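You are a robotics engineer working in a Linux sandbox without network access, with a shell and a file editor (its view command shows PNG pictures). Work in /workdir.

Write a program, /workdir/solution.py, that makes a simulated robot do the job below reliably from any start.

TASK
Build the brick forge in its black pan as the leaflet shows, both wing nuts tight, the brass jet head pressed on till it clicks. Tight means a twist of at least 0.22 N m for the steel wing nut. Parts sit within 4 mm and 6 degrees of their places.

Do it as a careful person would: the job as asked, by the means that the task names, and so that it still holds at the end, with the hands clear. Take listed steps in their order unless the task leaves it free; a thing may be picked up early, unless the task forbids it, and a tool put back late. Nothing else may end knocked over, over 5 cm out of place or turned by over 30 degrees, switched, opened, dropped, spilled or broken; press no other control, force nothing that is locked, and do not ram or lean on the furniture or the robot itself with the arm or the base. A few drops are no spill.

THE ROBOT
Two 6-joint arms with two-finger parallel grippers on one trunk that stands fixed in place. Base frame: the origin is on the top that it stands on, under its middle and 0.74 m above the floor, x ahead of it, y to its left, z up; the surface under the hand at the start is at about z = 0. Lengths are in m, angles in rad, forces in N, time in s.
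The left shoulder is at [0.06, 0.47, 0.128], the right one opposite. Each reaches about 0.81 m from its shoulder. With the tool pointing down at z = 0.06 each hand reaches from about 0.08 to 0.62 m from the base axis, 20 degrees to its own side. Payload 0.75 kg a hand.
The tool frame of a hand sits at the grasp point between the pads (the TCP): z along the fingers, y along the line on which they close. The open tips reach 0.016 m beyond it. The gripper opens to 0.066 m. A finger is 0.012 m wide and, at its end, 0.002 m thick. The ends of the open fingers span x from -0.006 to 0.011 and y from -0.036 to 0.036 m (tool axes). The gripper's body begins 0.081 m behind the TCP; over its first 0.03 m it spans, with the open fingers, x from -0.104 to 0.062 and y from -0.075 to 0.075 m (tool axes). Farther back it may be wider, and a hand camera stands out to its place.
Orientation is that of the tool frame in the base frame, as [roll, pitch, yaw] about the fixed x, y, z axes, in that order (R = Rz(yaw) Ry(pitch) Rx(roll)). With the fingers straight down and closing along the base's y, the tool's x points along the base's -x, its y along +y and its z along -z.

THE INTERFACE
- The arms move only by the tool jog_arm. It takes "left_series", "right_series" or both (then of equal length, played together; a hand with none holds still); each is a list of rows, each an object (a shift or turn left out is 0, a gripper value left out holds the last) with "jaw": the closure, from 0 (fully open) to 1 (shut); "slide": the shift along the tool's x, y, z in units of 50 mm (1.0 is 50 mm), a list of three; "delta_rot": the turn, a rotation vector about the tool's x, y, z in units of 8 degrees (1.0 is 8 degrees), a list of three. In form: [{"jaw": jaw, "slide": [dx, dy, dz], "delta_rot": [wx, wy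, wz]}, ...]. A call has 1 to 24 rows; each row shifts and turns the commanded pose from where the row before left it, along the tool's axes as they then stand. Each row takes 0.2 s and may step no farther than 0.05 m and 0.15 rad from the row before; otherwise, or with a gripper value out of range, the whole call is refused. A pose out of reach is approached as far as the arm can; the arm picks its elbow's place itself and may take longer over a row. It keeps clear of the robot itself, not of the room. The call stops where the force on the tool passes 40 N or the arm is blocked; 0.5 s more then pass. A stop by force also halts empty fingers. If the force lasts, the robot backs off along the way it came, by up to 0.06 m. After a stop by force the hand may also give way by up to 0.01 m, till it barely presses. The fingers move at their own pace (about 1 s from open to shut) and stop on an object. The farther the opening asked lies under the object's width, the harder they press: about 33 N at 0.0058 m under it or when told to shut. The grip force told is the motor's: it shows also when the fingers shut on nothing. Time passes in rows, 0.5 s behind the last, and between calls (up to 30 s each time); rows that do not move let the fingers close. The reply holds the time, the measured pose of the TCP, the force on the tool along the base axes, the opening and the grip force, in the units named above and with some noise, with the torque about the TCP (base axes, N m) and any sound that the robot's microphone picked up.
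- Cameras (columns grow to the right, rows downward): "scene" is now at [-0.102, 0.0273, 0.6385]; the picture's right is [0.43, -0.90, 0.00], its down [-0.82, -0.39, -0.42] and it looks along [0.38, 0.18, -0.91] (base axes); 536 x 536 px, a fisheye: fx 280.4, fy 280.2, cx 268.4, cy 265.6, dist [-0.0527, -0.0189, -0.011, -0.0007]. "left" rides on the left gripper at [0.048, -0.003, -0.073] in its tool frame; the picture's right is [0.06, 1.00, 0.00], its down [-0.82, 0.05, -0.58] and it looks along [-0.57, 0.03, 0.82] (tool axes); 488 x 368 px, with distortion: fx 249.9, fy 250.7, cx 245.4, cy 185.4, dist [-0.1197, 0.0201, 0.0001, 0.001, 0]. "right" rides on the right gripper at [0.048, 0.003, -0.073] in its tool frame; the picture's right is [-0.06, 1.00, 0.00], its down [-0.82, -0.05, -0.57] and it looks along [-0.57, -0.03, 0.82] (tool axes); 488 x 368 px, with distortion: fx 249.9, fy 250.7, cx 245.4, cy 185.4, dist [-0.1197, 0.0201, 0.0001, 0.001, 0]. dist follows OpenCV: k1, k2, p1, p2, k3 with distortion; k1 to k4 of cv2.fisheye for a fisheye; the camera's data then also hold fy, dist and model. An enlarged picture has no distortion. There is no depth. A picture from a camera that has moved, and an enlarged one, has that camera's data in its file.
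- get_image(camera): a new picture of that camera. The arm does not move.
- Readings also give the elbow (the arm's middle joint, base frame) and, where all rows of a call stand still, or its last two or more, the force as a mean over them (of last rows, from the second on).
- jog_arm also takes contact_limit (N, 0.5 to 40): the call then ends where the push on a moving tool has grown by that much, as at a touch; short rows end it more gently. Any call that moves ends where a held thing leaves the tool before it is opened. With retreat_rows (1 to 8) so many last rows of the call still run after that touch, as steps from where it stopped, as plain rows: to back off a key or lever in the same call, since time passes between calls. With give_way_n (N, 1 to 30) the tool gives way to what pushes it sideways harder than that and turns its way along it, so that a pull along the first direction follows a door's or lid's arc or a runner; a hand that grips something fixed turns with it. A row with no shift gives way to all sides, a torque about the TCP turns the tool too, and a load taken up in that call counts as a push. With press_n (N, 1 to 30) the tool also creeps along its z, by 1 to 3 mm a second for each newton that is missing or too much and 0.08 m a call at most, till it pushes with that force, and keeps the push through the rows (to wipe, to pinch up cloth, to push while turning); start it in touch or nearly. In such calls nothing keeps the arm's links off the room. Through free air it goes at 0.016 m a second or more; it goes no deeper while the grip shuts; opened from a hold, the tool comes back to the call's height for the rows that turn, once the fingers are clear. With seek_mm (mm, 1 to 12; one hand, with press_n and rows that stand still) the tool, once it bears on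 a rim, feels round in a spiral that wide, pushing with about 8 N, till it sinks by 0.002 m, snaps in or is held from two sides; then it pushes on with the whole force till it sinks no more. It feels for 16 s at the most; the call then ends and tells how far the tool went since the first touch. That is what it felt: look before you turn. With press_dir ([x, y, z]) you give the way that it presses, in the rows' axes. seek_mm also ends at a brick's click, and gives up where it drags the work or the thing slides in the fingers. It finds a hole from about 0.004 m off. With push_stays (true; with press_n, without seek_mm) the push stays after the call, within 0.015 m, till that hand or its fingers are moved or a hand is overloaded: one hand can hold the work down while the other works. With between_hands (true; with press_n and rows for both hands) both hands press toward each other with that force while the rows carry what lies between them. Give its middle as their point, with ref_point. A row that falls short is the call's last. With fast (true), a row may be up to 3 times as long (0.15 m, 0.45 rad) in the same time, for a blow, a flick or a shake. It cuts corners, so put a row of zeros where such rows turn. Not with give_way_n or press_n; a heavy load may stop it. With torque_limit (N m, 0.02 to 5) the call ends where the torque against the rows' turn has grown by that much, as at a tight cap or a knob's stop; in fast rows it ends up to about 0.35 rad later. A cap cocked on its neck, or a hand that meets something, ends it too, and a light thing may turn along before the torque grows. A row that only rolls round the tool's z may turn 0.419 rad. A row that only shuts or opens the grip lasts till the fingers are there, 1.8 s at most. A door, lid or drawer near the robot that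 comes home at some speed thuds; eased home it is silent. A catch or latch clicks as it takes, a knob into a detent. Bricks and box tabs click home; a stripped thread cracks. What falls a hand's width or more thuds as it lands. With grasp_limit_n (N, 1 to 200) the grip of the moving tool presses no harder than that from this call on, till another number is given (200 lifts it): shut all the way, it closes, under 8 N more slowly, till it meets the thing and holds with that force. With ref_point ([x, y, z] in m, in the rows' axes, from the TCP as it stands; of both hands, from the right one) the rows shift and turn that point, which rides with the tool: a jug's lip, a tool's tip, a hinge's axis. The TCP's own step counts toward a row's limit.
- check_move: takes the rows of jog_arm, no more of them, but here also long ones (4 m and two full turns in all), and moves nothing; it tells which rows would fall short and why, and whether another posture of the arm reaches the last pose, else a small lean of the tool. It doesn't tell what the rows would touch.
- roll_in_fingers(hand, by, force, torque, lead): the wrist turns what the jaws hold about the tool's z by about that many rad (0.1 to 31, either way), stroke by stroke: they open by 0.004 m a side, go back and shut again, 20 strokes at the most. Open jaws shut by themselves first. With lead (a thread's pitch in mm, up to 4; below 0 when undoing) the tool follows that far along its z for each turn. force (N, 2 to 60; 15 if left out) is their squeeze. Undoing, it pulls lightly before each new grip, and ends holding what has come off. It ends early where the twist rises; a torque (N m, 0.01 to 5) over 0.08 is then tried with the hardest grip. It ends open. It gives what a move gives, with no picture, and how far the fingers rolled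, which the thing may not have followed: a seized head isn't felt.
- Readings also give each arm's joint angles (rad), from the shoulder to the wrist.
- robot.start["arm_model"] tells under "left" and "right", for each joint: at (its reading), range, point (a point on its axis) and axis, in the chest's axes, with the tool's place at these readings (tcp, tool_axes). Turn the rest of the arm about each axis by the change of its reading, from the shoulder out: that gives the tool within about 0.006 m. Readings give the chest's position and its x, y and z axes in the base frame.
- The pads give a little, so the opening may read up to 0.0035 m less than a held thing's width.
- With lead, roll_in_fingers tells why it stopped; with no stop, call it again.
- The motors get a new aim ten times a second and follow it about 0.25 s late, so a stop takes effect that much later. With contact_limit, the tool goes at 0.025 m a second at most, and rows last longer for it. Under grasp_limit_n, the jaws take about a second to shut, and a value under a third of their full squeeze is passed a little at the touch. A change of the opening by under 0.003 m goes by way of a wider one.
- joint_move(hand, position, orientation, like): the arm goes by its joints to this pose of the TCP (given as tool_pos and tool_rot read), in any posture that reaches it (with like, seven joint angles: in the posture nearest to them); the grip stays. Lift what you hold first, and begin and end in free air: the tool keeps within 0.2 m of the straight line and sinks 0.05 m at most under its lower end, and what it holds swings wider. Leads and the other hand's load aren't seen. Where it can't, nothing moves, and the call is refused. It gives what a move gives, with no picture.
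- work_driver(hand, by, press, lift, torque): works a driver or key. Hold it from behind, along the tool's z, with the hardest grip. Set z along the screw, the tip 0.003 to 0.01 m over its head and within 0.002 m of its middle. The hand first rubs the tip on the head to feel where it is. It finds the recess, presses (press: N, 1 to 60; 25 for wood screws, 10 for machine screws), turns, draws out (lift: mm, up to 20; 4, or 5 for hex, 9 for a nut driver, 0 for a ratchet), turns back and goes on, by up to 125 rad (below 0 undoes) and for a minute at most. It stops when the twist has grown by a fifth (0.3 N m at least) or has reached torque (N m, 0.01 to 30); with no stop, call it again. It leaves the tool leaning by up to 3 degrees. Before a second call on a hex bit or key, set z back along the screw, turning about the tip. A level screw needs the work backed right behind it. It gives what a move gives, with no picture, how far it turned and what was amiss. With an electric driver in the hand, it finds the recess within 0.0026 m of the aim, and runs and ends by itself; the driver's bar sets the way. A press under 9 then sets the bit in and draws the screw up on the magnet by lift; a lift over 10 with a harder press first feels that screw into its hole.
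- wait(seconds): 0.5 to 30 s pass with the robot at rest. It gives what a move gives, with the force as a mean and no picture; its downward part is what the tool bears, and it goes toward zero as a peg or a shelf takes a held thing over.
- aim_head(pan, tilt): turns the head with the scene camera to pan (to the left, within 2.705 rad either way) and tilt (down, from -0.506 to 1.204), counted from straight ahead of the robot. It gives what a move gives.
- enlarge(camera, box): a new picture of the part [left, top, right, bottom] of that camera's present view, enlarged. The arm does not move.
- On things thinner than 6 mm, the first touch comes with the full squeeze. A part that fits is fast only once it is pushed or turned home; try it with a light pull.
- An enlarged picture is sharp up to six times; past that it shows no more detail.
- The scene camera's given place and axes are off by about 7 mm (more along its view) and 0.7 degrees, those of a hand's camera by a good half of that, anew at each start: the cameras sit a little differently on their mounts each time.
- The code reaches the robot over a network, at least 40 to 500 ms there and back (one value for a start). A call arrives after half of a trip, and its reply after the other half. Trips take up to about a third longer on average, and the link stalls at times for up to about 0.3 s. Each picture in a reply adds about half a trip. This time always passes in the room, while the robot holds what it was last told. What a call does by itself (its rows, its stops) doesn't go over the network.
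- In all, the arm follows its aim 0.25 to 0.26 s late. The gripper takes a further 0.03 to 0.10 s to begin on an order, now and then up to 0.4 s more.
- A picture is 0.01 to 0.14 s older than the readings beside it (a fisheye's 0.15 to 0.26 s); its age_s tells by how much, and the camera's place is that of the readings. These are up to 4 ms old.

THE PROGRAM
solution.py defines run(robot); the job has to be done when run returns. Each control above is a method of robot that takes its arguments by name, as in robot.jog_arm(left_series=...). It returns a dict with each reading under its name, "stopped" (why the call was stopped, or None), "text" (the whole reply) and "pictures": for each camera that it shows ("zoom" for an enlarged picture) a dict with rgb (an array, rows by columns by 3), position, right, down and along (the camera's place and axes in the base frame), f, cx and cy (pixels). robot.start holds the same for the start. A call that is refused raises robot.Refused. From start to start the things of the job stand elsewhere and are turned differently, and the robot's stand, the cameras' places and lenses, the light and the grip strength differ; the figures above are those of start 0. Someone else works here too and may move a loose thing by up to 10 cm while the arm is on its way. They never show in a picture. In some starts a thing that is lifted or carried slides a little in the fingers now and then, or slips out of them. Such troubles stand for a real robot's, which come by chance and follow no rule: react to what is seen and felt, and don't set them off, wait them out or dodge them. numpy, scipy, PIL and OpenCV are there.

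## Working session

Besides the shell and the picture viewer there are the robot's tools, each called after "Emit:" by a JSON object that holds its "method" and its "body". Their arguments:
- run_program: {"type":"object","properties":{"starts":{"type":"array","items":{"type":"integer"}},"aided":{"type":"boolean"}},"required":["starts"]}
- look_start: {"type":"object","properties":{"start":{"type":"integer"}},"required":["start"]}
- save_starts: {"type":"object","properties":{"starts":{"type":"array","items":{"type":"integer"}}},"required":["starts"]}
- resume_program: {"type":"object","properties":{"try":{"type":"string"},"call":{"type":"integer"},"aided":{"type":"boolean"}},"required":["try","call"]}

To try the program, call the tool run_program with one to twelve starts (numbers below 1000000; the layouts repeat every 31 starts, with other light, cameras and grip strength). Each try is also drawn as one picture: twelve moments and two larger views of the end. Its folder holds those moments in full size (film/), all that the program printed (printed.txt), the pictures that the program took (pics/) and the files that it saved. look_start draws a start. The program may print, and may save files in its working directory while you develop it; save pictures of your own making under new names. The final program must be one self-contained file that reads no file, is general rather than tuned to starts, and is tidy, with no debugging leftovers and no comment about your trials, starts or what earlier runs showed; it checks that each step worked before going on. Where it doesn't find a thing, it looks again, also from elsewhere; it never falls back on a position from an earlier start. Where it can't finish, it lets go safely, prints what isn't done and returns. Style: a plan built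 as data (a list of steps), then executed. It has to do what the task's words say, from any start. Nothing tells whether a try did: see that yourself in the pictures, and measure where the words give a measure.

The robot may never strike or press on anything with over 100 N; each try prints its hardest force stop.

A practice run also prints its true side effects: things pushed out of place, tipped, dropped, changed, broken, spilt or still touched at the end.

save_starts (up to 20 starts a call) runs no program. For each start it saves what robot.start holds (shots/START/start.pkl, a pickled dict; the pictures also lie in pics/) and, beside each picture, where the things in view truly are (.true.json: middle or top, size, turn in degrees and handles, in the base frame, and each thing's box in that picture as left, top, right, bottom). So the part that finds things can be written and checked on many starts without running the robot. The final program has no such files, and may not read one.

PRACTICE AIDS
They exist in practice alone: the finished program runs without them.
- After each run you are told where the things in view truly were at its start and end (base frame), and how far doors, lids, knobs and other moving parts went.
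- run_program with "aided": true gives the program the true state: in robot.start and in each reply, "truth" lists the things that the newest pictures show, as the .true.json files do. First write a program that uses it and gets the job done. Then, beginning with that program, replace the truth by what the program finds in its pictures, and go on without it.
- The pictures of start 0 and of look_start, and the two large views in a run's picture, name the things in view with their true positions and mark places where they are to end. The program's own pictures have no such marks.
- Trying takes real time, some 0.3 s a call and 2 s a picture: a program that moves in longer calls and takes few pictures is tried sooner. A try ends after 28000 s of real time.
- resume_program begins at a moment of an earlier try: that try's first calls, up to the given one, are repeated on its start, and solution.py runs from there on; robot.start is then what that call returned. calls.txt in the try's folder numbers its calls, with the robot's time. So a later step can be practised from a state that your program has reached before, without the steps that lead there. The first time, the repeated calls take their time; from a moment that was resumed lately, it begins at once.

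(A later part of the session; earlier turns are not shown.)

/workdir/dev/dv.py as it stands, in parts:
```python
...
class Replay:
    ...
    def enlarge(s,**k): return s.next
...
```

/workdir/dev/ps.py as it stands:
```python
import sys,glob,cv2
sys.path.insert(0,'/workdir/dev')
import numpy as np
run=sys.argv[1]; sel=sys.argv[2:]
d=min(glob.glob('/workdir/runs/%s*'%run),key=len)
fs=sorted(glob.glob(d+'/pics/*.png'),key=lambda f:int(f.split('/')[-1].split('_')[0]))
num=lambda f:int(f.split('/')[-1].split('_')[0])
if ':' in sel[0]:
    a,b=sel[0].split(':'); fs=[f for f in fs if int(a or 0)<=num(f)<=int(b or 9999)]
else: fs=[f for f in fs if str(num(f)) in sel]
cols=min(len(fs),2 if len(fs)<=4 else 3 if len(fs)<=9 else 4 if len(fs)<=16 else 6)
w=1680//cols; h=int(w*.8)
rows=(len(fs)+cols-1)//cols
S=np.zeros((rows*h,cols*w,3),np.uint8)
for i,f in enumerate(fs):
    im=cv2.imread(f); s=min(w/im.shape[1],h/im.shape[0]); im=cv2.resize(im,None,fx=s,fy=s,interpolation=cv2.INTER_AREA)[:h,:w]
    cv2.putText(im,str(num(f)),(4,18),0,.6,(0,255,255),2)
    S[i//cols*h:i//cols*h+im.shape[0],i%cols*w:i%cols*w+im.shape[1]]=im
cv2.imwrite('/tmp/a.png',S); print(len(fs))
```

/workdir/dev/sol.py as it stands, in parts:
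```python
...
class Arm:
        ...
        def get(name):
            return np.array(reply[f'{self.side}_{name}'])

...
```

```bash
cd /workdir && cat > solution.py <<'EOF'
def run(robot):
    print(robot.start['text'])
    r=robot.wait(seconds=0.5); print(r['text'])
    r=robot.enlarge(camera='left', box=[122,92,366,276]); print(r.get('truth'))
    r=robot.enlarge(camera='right', box=[122,92,366,276]); print(r.get('truth'))
    r=robot.enlarge(camera='scene', box=[240,130,360,250]); print(r.get('truth'))
EOF
sed -n 279,531p src/p7*.py
```

```text
            view = self.look_from(side, centre - rot(bearing * Z) @ X * 0.09 - rot(yaw * Z) @ X * 0.07 + 0.2 * Z, yaw, lean * DEG)
            if view:
                self.world.measure_mount(view)
                self.study(view, self.placed)

    def survey(self, **options):
        """Looks over the whole table, with the hands out of the way, for whatever is missing or has moved."""
        for side in self.arms:
            self.park(side)
        for name in self.vacated(self.loose()):
            self.world.forget(name)
        if self.missing():
            views = self.table_views()
            self.find([name for name in self.missing() if name == 'pan'], views)
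            self.find(self.missing(), views, **options)

    def search(self):
        """Looks for what is still missing with the hands' cameras; at last, a doubtful sighting has to do."""
        for lookouts in LOOKOUTS:
            for side, shoulder in SHOULDERS.items():
                for distance, bearing, yaw, lean in lookouts:
                    inward = -np.sign(shoulder[1]) * DEG
                    p = shoulder * (1, 1, 0) + rot(inward * bearing * Z) @ X * distance + 0.21 * Z
                    view = self.look_from(side, p, inward * yaw, lean * DEG) if self.missing() else None
                    if view:
                        self.study(view, self.placed)
                        self.find(self.missing(), [view])
        if self.missing():
            self.survey(least=1.05)


# ---------------------------------------------------------------- picking and setting down

# The pads take a part that lies in the pose rest across the y there, with the TCP at this height and at one of these
# shifts along x.  A fallen part is then turned about that y into its rest with the number righted.
# Where the hand comes aslant, by the angle roll about that x, the part tips to suit the pads.  The fingertips stay over floor.
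Grip = namedtuple('Grip', 'width height shifts rest righted roll floor', defaults=((0,), np.eye(4), None, 0, 0.001))
# Mass, whether the part is round where it is gripped, the number of turns that leave it the same, and its grips.
Kind = namedtuple('Kind', 'mass round symmetry grips')
KINDS = dict(
    tile=Kind(0.39, False, 2, [Grip(0.052, 0.0255, floor=0.0095)]),
    back=Kind(0.3, False, 2, [Grip(0.032, 0.075)]),
    wall=Kind(0.35, False, 2, [Grip(0.032, 0.075, (0, -0.008, -0.016))]),
    door=Kind(0.25, False, 2, [Grip(0.032, 0.06, (0, -0.02)), Grip(0.032, 0.045, (0,), RESTS['door'][1], 0),
                               Grip(0.055, 0.023, (0,), RESTS['door'][2], 1)]),
    roof=Kind(0.6, True, 2, [Grip(0.0284, 0.049)]),
    nut=Kind(0.03, False, 2, [Grip(2 * HUB_R, 0.0195), Grip(0.047, 0.028, (0,), turn(Z, np.pi / 2))]
             + [Grip(0.047, 0, (0,), shift(-0.011) @ rest, righted) for rest, righted in zip(RESTS['nut'][1:], (0, 0, 1))]
             + [Grip(0.0045, 0.029, (0,), shift(wing), None, roll * DEG) for wing in (-0.0185, 0.0185) for roll in (0, -16, 16)]),
    tube=Kind(0.1, True, 12, [Grip(0.021, 0.097), Grip(0.021, 0.119), Grip(0.021, 0.0145, (0,), shift(-0.03) @ RESTS['tube'][1], 0)]),
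    jet=Kind(0.1, True, 12, [Grip(0.03, 0.024), Grip(0.03, 0.04), Grip(0.03, 0.015, (0,), RESTS['jet'][1], 0)]))
LEANS = np.array([0, 10, 20, 27, 34, 41, 48, -15, -27, -34]) * DEG
TIPPING = np.array([34, 41, 48, 55, -34, -41, -48, -55]) * DEG
ROLLS = np.arange(-35, 36, 5) * DEG     # of a hand that takes a brick aslant, about the brick's length
PAD = 0.01          # how far beyond the TCP the pads take a low part
WEDGED = 27         # N of pull that no loose part withstands
AIMS = (0, 0), (0.002, 0), (0, 0.002), (0, -0.002), (-0.002, 0)     # tried in turn where a part meets a rim
SWUNG = 20 * DEG    # a part that has swung so far between the pads is gripped anew

# A part of this kind goes to the pose place in the frame of the part base.  It comes by way of lead @ place,
# and would first meet a rim at the height touch over its place.  The hand may lean by the angles leans.
Step = namedtuple('Step', 'title action kind base place lead touch leans grip', defaults=(None,) * 5 + (LEANS, 0))
# One way to do a step: the part, the hand, its opening and its pose in the part's frame.  The place is one of
# the poses that look the same as the step's own, spot.
Task = namedtuple('Task', 'cost name side opening tool base place lead touch spot grip')
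# A part is slid over the table: the hand takes it at the pose tool and follows the path, both in the frame of the part as it lay.
Drag = namedtuple('Drag', 'cost name side opening tool path')


def cheapest(tasks):
    return min((task for task in tasks if task and np.isfinite(task.cost)), key=lambda task: task.cost, default=None)


class Job(Mover):
    """Picks parts up and sets them down."""

    def __init__(self, robot):
        super().__init__(robot)
        self.done, self.tried = [], []      # the tasks of the steps done, and those begun for the present one
        self.turned = {}                    # how far each nut has been turned on its rod
        self.widths = {}                    # of each part between the pads, as it was last picked up
        self.verdicts = {}                  # of the robot's guard on the tool poses that it was asked about

    def grasps(self, step):
        """Tool poses in the part's frame and their costs, which are infinite where the hand would end in the table."""
        spec, grip = KINDS[step.kind], KINDS[step.kind].grips[step.grip]
        yaws, tools, costs = np.arange(0, 360, 30 if spec.round and grip.righted is None else 180) * DEG, [], []
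        ends = inv(self.world.at('pan')) @ self.world.at(step.base) @ step.place @ turn(Z, np.array([0, np.pi]))
        for yaw, lean, dx in itertools.product(yaws, step.leans, grip.shifts):
            height = max(grip.height, grip.floor - apply(tool_pose(0 * Z, 0, lean), FINGER_SKINS[1])[:, 2].min())
            aslant = shift(z=height - PAD) @ turn(X, grip.roll) @ shift(z=PAD)
            tools.append(inv(grip.rest) @ aslant @ turn(Z, yaw) @ tool_pose(dx * np.sign(lean) * X, 0, lean))
            cost = abs(lean) + (lean < 0) * 0.5 + (lean > 0.8) * 0.2 - 15 * dx + 0.3 * bool(step.grip) + 2 * abs(grip.roll)
            costs.append(cost if over_table(ends @ tools[-1], grip.width).any() else np.inf)
        return np.array(tools), np.array(costs)

    def rate(self, side, Ts, opening, obstacles):
        """Cost of standing at each tool pose: it grows near obstacles and limits, and is infinite at them."""
        q, cost = backward(side, Ts), np.full(len(Ts), np.inf)
        k = np.flatnonzero(within_reach(side, Ts) & over_table(Ts, opening, 0.005))
        if len(k):
            gap = np.minimum(clearance(Ts[k], finger_points(opening), obstacles, 0.01),
                             clearance(Ts[k], PALM_SKIN, obstacles, 0.016) - 0.006)
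            cost[k] = (np.where(gap < 0.001, np.inf, np.maximum(0.01 - gap, 0) * 150)
                       + np.maximum(0.75 - q[k, 2], 0) * 3 + np.maximum(np.abs(q[k, 5]) - 2.5, 0))
        return cost

    def drawn_out(self, name, source):
        """Where a part at source has to be slid to before it can be lifted: out from under the pan's plate."""
        plate, points = (self.world.at('pan'), SHAPES['pan'][:1]), SKINS[PARTS[name]]
        low = points[apply(source, points)[:, 2] < FLOOR_Z - 0.001]
        over = Terrain([plate], 0.006)
        if apply(source, points)[:, 2].min() > 0.012 or Terrain([plate], 0.003).headroom(source, low) > -0.003:
            return source
        others = [(T, [solid for solid in solids if solid is not plate[1][0]]) for T, solids in self.obstacles([name])]
        best = np.inf, source
        for angle in np.arange(0, 360, 15) * DEG:
            Ts = pose(p=np.outer(np.arange(1, 26) * 0.004, rot(angle * Z) @ X)) @ source
            clear = np.flatnonzero(over.headroom(Ts, low) > -0.003)
            if len(clear):
                gap = clearance(Ts[:clear[0] + 1], points, others, 0.01)
                best = min(best, (0.004 * clear[0] - 4 * gap.min() - 4 * gap[-1], Ts[clear[0]]), key=lambda row: row[0])
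        return best[1]

    def taking(self, step, name, source, obstacles):
        """For each hand, the cost of each grasp of the part at the pose source, and the opening to come with."""
        (tools, costs), free, found = self.grasps(step), self.drawn_out(name, source), {}
        openings = np.minimum(KINDS[step.kind].grips[step.grip].width + np.array([0.02, 0.008]), OPEN)
        for side in self.arms:
            stops = [source @ tools, eased(side, source @ tools @ shift(z=-HOVER))] + [free @ tools] * (free is not source)
            rates = np.max([[self.rate(side, Ts, opening, obstacles) for opening in openings] for Ts in stops], 0) + [[0], [0.5]]
            rates += strain(side, backward(side, free @ tools), KINDS[step.kind].mass)
            again = sum(np.abs(tools - old.tool).max((1, 2)) < 0.2 for old in self.tried if (old.name, old.side) == (name, side))
            found[side] = costs + rates.min(0) + 0.25 * again, openings[rates.argmin(0)]
        return found

    def table_steps(self, name, source, righting=False):
        """For each grip that suits a part at the pose source, a Step that sets it down at the origin, as it lay or righted."""
        kind, number = PARTS[name], attitude(PARTS[name], source)
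        return [Step('', None, kind, 'pan', RESTS[kind][grip.righted if righting else number], shift(z=0.02), 0.0,
                     TIPPING if righting else LEANS, k)
                for k, grip in enumerate(KINDS[kind].grips) if attitude(kind, grip.rest) == number]

    def access(self, name, source, obstacles, righting=False):
        """Cost of the easiest grasp of the part at the pose source."""
        return min((costs.min() for step in self.table_steps(name, source, righting)
                    for costs, _ in self.taking(step, name, source, obstacles).values()), default=np.inf)

    def barred(self, side, T):
        """Whether the robot would not let the hand come to the tool pose T, so near to its own body."""
        if clearance(T[None], np.vstack([finger_points(OPEN), PALM_SKIN]), [(np.eye(4), TRUNK)], 0.06)[0] > 0.05:
            return False
        key = side, T.round(3).tobytes()
        if key not in self.verdicts:
            self.park(OTHER[side])
            Ts = np.array([eased(side, T @ shift(z=-HOVER)), T, *(pose(p=0.006 * AROUND[[0, 1, 3, 4]]) @ T)])
            self.verdicts[key] = self.arms[side].barred(backward(side, PARKED[side]), self.world.joints(side, Ts))
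        return self.verdicts[key]

    def choose(self, step, name, source):
        """The best Task that takes the part from the pose source to the step's place, or None."""
        spec, base, tools, tasks = KINDS[step.kind], self.world.at(step.base), self.grasps(step)[0], []
        obstacles, free, grip = self.obstacles([name]), self.drawn_out(name, source), spec.grips[step.grip]
        for side, (costs, openings) in self.taking(step, name, source, obstacles).items():
            k = np.flatnonzero(np.isfinite(costs))
            for i in range(spec.symmetry if len(k) else 0):
                place = step.place @ turn(Z, 2 * np.pi * i / spec.symmetry)
                there, before = base @ place @ tools[k], eased(side, base @ step.lead @ place @ tools[k])
                total = costs[k] + strain(side, backward(side, there), spec.mass) + np.max(
                    [self.rate(side, Ts, grip.width + 0.008, obstacles) for Ts in (there, before, eased(side, there @ shift(z=-0.04)))], 0)
                tasks += [Task(cost, name, side, openings[j], tools[j], step.base, place, step.lead, step.touch, step.place, grip)
                          for cost, j in zip(total, k) if np.isfinite(cost)]
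        terrain = Terrain(obstacles, 0.8 * MARGINS[-1]) if tasks else None
        for task in sorted(tasks, key=lambda task: task.cost)[:12]:
            hand = np.vstack([finger_points(task.opening), PALM_SKIN])
            trips = ((free @ task.tool, eased(task.side, base @ task.lead @ task.place @ task.tool),
                      np.vstack([finger_points(grip.width), PALM_SKIN, apply(inv(task.tool), SKINS[step.kind])])),
                     (PARKED[task.side], eased(task.side, source @ task.tool @ shift(z=-HOVER)), hand))
            if all(any(routes(task.side, *trip, terrain, MARGINS[-1])) for trip in trips) \
                    and not any(self.barred(task.side, T @ task.tool) for T in (source, base @ task.place)):
                return task
        return None

    def spots(self, name, rest, near, count):
        """Poses for a part in the attitude rest on roomy spots of the table, those near the given point first."""
        kind, pan = PARTS[name], self.world.at('pan')
        grid = np.mgrid[0.11:0.56:0.03, -0.36:0.37:0.03, 0:np.pi * (2 if attitude(kind, rest) else 1):np.pi / 4].reshape(3, -1).T
        Ts = pose(rot(grid[:, 2:] * Z), grid * (1, 1, 0)) @ rest
        room = clearance(Ts, SKINS[kind][::3], self.obstacles([name]) + [(pan @ shift(z=-0.02), SHAPES['pan'][:1])], 0.05)
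        cost, found = np.where(room > 0.015, np.linalg.norm(grid[:, :2] - near[:2], axis=1) - 4 * room, np.inf), []
        while len(found) < count and np.isfinite(cost.min()):
            k = cost.argmin()
            found.append(Ts[k])
            cost += np.where(np.arange(len(grid)) == k, np.inf, 0.05 * (np.abs(grid - grid[k]).max(1) < 0.07))
        return found

    def detour(self, name, onward, righting=False):
        """The best Task that sets the part down elsewhere on the table; its cost includes onward(its new pose)."""
        source, obstacles, best = self.world.at(name), self.obstacles([name]), []
        for step in self.table_steps(name, source, righting):
            tasks, middles = [], [self.spots(name, step.place, np.array([0.2, 0.2 * p[1]]), 16) for p in SHOULDERS.values()]
            if np.isfinite(min(costs.min() for costs, _ in self.taking(step, name, source, obstacles).values())):
                for T in itertools.chain(*zip(*middles)):
                    cost = onward(T)
                    task = self.choose(step._replace(place=inv(self.world.at('pan')) @ T), name, source) if np.isfinite(cost) else None
                    tasks += [task._replace(cost=task.cost + cost)] if task else []
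                    if len(tasks) == 6:
                        break
            best += tasks
        return cheapest(best)

    def aside(self, name, ghosts=()):
        """The Task that takes a part to where it is easy to pick up again and leaves the ghosts room, or None."""
        obstacles = self.obstacles([name]) + list(ghosts)
        return self.detour(name, lambda T: self.access(name, T, obstacles))

    def holds(self, name, side, tools, obstacles):
        """Cost of bringing the wide open hand to a part at each of these poses in its frame."""
        Ts = self.world.at(name) @ tools
        return np.maximum(self.rate(side, Ts, OPEN, obstacles), self.rate(side, eased(side, Ts @ shift(z=-HOVER)), OPEN, obstacles))

    def haul(self, name):
        """The best Drag that brings a far part within easy reach.  Taken aslant, the part tips to suit the pads."""
        kind, source, obstacles, drags = PARTS[name], self.world.at(name), self.obstacles([name]), []
        moves = np.array([planar(*(distance * rot(angle * Z)[:2, 0]), yaw) for distance in (0.03, 0.05, 0.07, 0.1)
                          for angle in np.arange(0, 360, 22.5) * DEG for yaw in np.arange(-40, 41, 20) * DEG])
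        moves = [move for move in moves if clearance(line(source, source @ move), SKINS[kind][::3], obstacles, 0.01).min() > 0.008]
        for side, yaw, lean in itertools.product(self.arms if moves else (), (0, np.pi), np.array([0, 20, -20]) * DEG):
            def hold(roll):
                return shift(z=KINDS[kind].grips[0].height - 0.003) @ turn(X, roll) @ tool_pose(0 * Z, yaw, lean)

            costs = self.holds(name, side, hold(ROLLS), self.obstacles()) + 2 * np.abs(ROLLS) + abs(lean)
            roll = ROLLS[costs.argmin()]
            ends = np.array(moves) @ hold(roll.clip(-10 * DEG, 10 * DEG))
            costs = costs.min() + self.rate(side, source @ ends, OPEN, obstacles)
            drags += [(cost + np.abs(untwist(move)) @ (3, 3, 0, 0, 0, 0.2), move, Drag(0, name, side, OPEN, hold(roll), end))
                      for cost, move, end in zip(costs, moves, ends) if np.isfinite(cost)]
        return cheapest(drag._replace(cost=1 + cost + self.access(name, source @ move, obstacles), path=line(drag.tool, drag.path, 0.004))
                        for cost, move, drag in sorted(drags, key=lambda row: row[0])[:60])

    def preliminary(self, step, name):
        """The Task or Drag that has to come first where the step cannot be done, or not well, with the part as it lies."""
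        source, obstacles = self.world.at(name), self.obstacles([name])

        def onward(T):
            if attitude(step.kind, T):
                return self.access(name, T, obstacles, righting=True) + 1
            return getattr(self.choose(step, name, T), 'cost', np.inf) + 0.3

        access, fallen = self.access(name, source, obstacles), attitude(step.kind, source)
        tasks = [self.haul(name)] if access > 2 and not fallen else []
        if np.isfinite(access):
            return cheapest(tasks + [fallen and self.detour(name, onward, righting=True) or self.detour(name, onward)])
```

Emit:
{"method": "resume_program", "body": {"try": "051_start328", "call": 469, "aided": true}}

```text
start 328: the program ran to its end; ended at 877 s after 4 calls; force stops 0; side effects: bf roof is still touched; picture: runs/052_start328/film.png
truly, at the start (base frame, m): orange hearth tile middle [0.248, 0.409, 0.013], turned 103.0 degrees; back wall brick middle [0.571, 0.124, 0.043], turned -74.0 degrees; long wall brick middle [0.183, 0.267, 0.043], turned 51.0 degrees; long wall brick middle [0.528, 0.359, 0.043], turned -112.0 degrees; orange door brick middle [0.436, -0.441, 0.028], turned -171.0 degrees; forge roof middle [0.39, -0.245, 0.031], turned 84.0 degrees; burner tube middle [0.244, -0.532, 0.058], turned -115.0 degrees; steel wing nut middle [0.21, 0.01, 0.013], turned 27.0 degrees; steel wing nut middle [0.207, 0.075, 0.013], turned -54.0 degrees; brass jet head middle [0.125, -0.1, 0.027], turned 22.0 degrees; leaflet middle [0.618, -0.276, 0.133], turned -90.0 degrees
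truly, at the end (base frame, m): orange hearth tile middle [0.369, 0.001, 0.041], turned 90.0 degrees; back wall brick middle [0.462, 0.0, 0.071], turned -89.0 degrees; long wall brick middle [0.37, 0.046, 0.071], turned 90.0 degrees; long wall brick middle [0.37, -0.047, 0.071], turned -90.0 degrees; orange door brick middle [0.436, -0.441, 0.028], turned -171.0 degrees; forge roof middle [0.387, -0.001, 0.144], turned 91.0 degrees; burner tube middle [0.244, -0.532, 0.058], turned -115.0 degrees; steel wing nut middle [0.386, 0.089, 0.153], turned -10.0 degrees; steel wing nut middle [0.387, -0.089, 0.153], turned 105.0 degrees; brass jet head middle [0.125, -0.1, 0.027], turned 22.0 degrees; leaflet middle [0.618, -0.276, 0.133], turned -90.0 degrees
0, 'tilt': 0, 'foot_top_z': [0.0, 0.055]}, {'name': 'forge roof', 'centre': [0.387, -0.001, 0.144], 'size': [0.206, 0.183, 0.061], 'yaw': 91.0, 'tilt': 0, 'foot_top_z': [0.113, 0.174]}, {'name': 'burner tube', 'centre': [0.244, -0.532, 0.058], 'size': [0.029, 0.029, 0.115], 'yaw': -115.0, 'tilt': 0, 'foot_top_z': [0.0, 0.115]}, {'name': 'steel wing nut', 'centre': [0.386, 0.089, 0.153], 'size': [0.047, 0.019, 0.025], 'yaw': -10.0, 'tilt': 0, 'foot_top_z': [0.141, 0.166]}, {'name': 'steel wing nut', 'centre': [0.387, -0.089, 0.153], 'size': [0.047, 0.019, 0.025], 'yaw': 105.0, 'tilt': 0, 'foot_top_z': [0.14, 0.165]}, {'name': 'brass jet head', 'centre': [0.125, -0.1, 0.027], 'size': [0.03, 0.03, 0.054], 'yaw': 22.0, 'tilt': 0, 'foot_top_z': [0.0, 0.054]}, {'name': 'leaflet', 'centre': [0.618, -0.276, 0.133], 'size': [0.42, 0.193, 0.265], 'yaw': -90.0, 'tilt': 0, 'foot_top_z': [0.0, 0.265]}]
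[{'name': 'orange hearth tile', 'centre': [0.369, 0.001, 0.041], 'size': [0.052, 0.15, 0.025], 'yaw': 90.0, 'tilt': 0, 'foot_top_z': [0.028, 0.053]}, {'name': 'back wall brick', 'centre': [0.462, 0.0, 0.071], 'size': [0.126, 0.032, 0.085], 'yaw': -89.0, 'tilt': 0, 'foot_top_z': [0.028, 0.113]}, {'name': 'long wall brick', 'centre': [0.37, 0.046, 0.071], 'size': [0.032, 0.15, 0.085], 'yaw': 90.0, 'tilt': 0, 'foot_top_z': [0.028, 0.113]}, {'name': 'long wall brick', 'centre': [0.37, -0.047, 0.071], 'size': [0.032, 0.15, 0.085], 'yaw': -90.0, 'tilt': 0, 'foot_top_z': [0.028, 0.113]}, {'name': 'orange door brick', 'centre': [0.436, -0.441, 0.028], 'size': [0.07, 0.032, 0.055], 'yaw': -171.0, 'tilt': 0, 'foot_top_z': [0.0, 0.055]}, {'name': 'forge roof', 'centre': [0.387, -0.001, 0.144], 'size': [0.206, 0.183, 0.061], 'yaw': 91.0, 'tilt': 0, 'foot_top_z': [0.113, 0.174]}, {'name': 'burner tube', 'centre': [0.244, -0.532, 0.058], 'size': [0.029, 0.029, 0.115], 'yaw': -115.0, 'tilt': 0, 'foot_top_z': [0.0, 0.115]}, {'name': 'steel wing nut', 'centre': [0.386, 0.089, 0.153], 'size': [0.047, 0.019, 0.025], 'yaw': -10.0, 'tilt': 0, 'foot_top_z': [0.141, 0.166]}, {'name': 'steel wing nut', 'centre': [0.387, -0.089, 0.153], 'size': [0.047, 0.019, 0.025], 'yaw': 105.0, 'tilt': 0, 'foot_top_z': [0.14, 0.165]}, {'name': 'brass jet head', 'centre': [0.125, -0.1, 0.027], 'size': [0.03, 0.03, 0.054], 'yaw': 22.0, 'tilt': 0, 'foot_top_z': [0.0, 0.054]}, {'name': 'leaflet', 'centre': [0.618, -0.276, 0.133], 'size': [0.42, 0.193, 0.265], 'yaw': -90.0, 'tilt': 0, 'foot_top_z': [0.0, 0.265]}]
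```

```bash
cd /workdir && cp dev/sol.py solution.py; head -c 2500 runs/052_start328/printed.txt; cd dev; python ps.py 052_start328 0:
```

```text
time_s: 873.2
left_tool_pos: [0.2749, 0.5075, 0.319]
left_tool_rot: [-3.114, -0.024, -2.981]
left_contact_force: [-1.4, 0.1, 0.2]
left_torque: [0.0, 0.03, 0.01]
left_opening: 0.0661
left_gripper_force: 0.0
left_joint angles: [-0.199, -0.401, 0.0, 1.663, 0.03, 1.906, -0.03]
left_elbow: [-0.0009, 0.4584, 0.4274]
right_tool_pos: [0.3834, -0.0852, 0.157]
right_tool_rot: [-3.14, 0.039, -1.327]
right_contact_force: [-1.4, -0.9, 0.5]
right_torque: [0.13, -0.08, -0.43]
right_opening: 0.0351
right_gripper_force: 24.1
right_joint angles: [0.859, 0.508, 0.0, 1.077, 0.03, 1.534, -0.956]
right_elbow: [0.1897, -0.3205, 0.3612]
right joints allow a turn about the tool's z of: [4.014, -1.92]
chest position: [-0.0003, 0.0001, 0.1282]
chest axes: [[1.0, 0.0, 0.0], [0.0, 1.0, 0.0], [0.0, 0.0, 1.0]]
head pan, tilt: [0.0, 1.1]
time_s: 874.7
left_tool_pos: [0.2749, 0.5075, 0.319]
left_tool_rot: [-3.114, -0.024, -2.981]
left_contact_force: [-0.4, -1.1, 0.7]
left_mean force: [-0.15, 0.29, 0.03]
left_torque: [0.01, 0.02, 0.03]
left_opening: 0.0661
left_gripper_force: 0.1
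left_joint angles: [-0.199, -0.401, 0.0, 1.663, 0.03, 1.906, -0.03]
left_elbow: [-0.0009, 0.4584, 0.4274]
right_tool_pos: [0.3834, -0.0852, 0.1571]
right_tool_rot: [-3.14, 0.039, -1.327]
right_contact_force: [-2.4, -0.8, -0.7]
right_mean force: [-1.71, -0.96, -0.19]
right_torque: [0.09, -0.04, -0.51]
right_opening: 0.0348
right_gripper_force: 24.1
right_joint angles: [0.859, 0.508, 0.0, 1.077, 0.03, 1.534, -0.956]
right_elbow: [0.1897, -0.3205, 0.3612]
chest position: [-0.0003, 0.0001, 0.1282]
chest axes: [[1.0, 0.0, 0.0], [0.0, 1.0, 0.0], [0.0, 0.0, 1.0]]
head pan, tilt: [0.0, 1.1]
[{'name': 'orange hearth tile', 'centre': [0.369, 0.001, 0.041], 'size': [0.052, 0.15, 0.025], 'yaw': 90.0, 'tilt': 0, 'foot_top_z': [0.028, 0.053]}, {'name': 'back wall brick', 'centre': [0.462, 0.0, 0.071], 'size': [0.126, 0.032, 0.085], 'yaw': -89.0, 'tilt': 0, 'foot_top_z': [0.028, 0.113]}, {'name': 'long wall brick', 'centre': [0.37, 0.046, 0.071], 'size': [0.032, 0.15, 0.085], 'yaw': 90.0, 'tilt': 0, 'foot_top_z': [0.028, 0.113]}, {'name': 'long wall brick', 'centre': [0.37, -0.047, 0.071], 'size': [0.032, 0.15, 0.085], 'yaw': -90.0, 'tilt': 0, 'foot_top_z': [0.028, 0.113]}, {'name': 'orange door brick', 'centre': [0.436, -0.441, 0.028], 'size': [0.07, 0.032, 0.055], 'yaw': -171.0, 'tilt': 0, 'foot_top_z': [0.0, 0.055]}, {'name': 'forge roof', 'centre': [0.387, -0.001, 0.144], 'size': [0.206, 0.183, 0.061], 'yaw': 91.0, 'tilt': 03
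```

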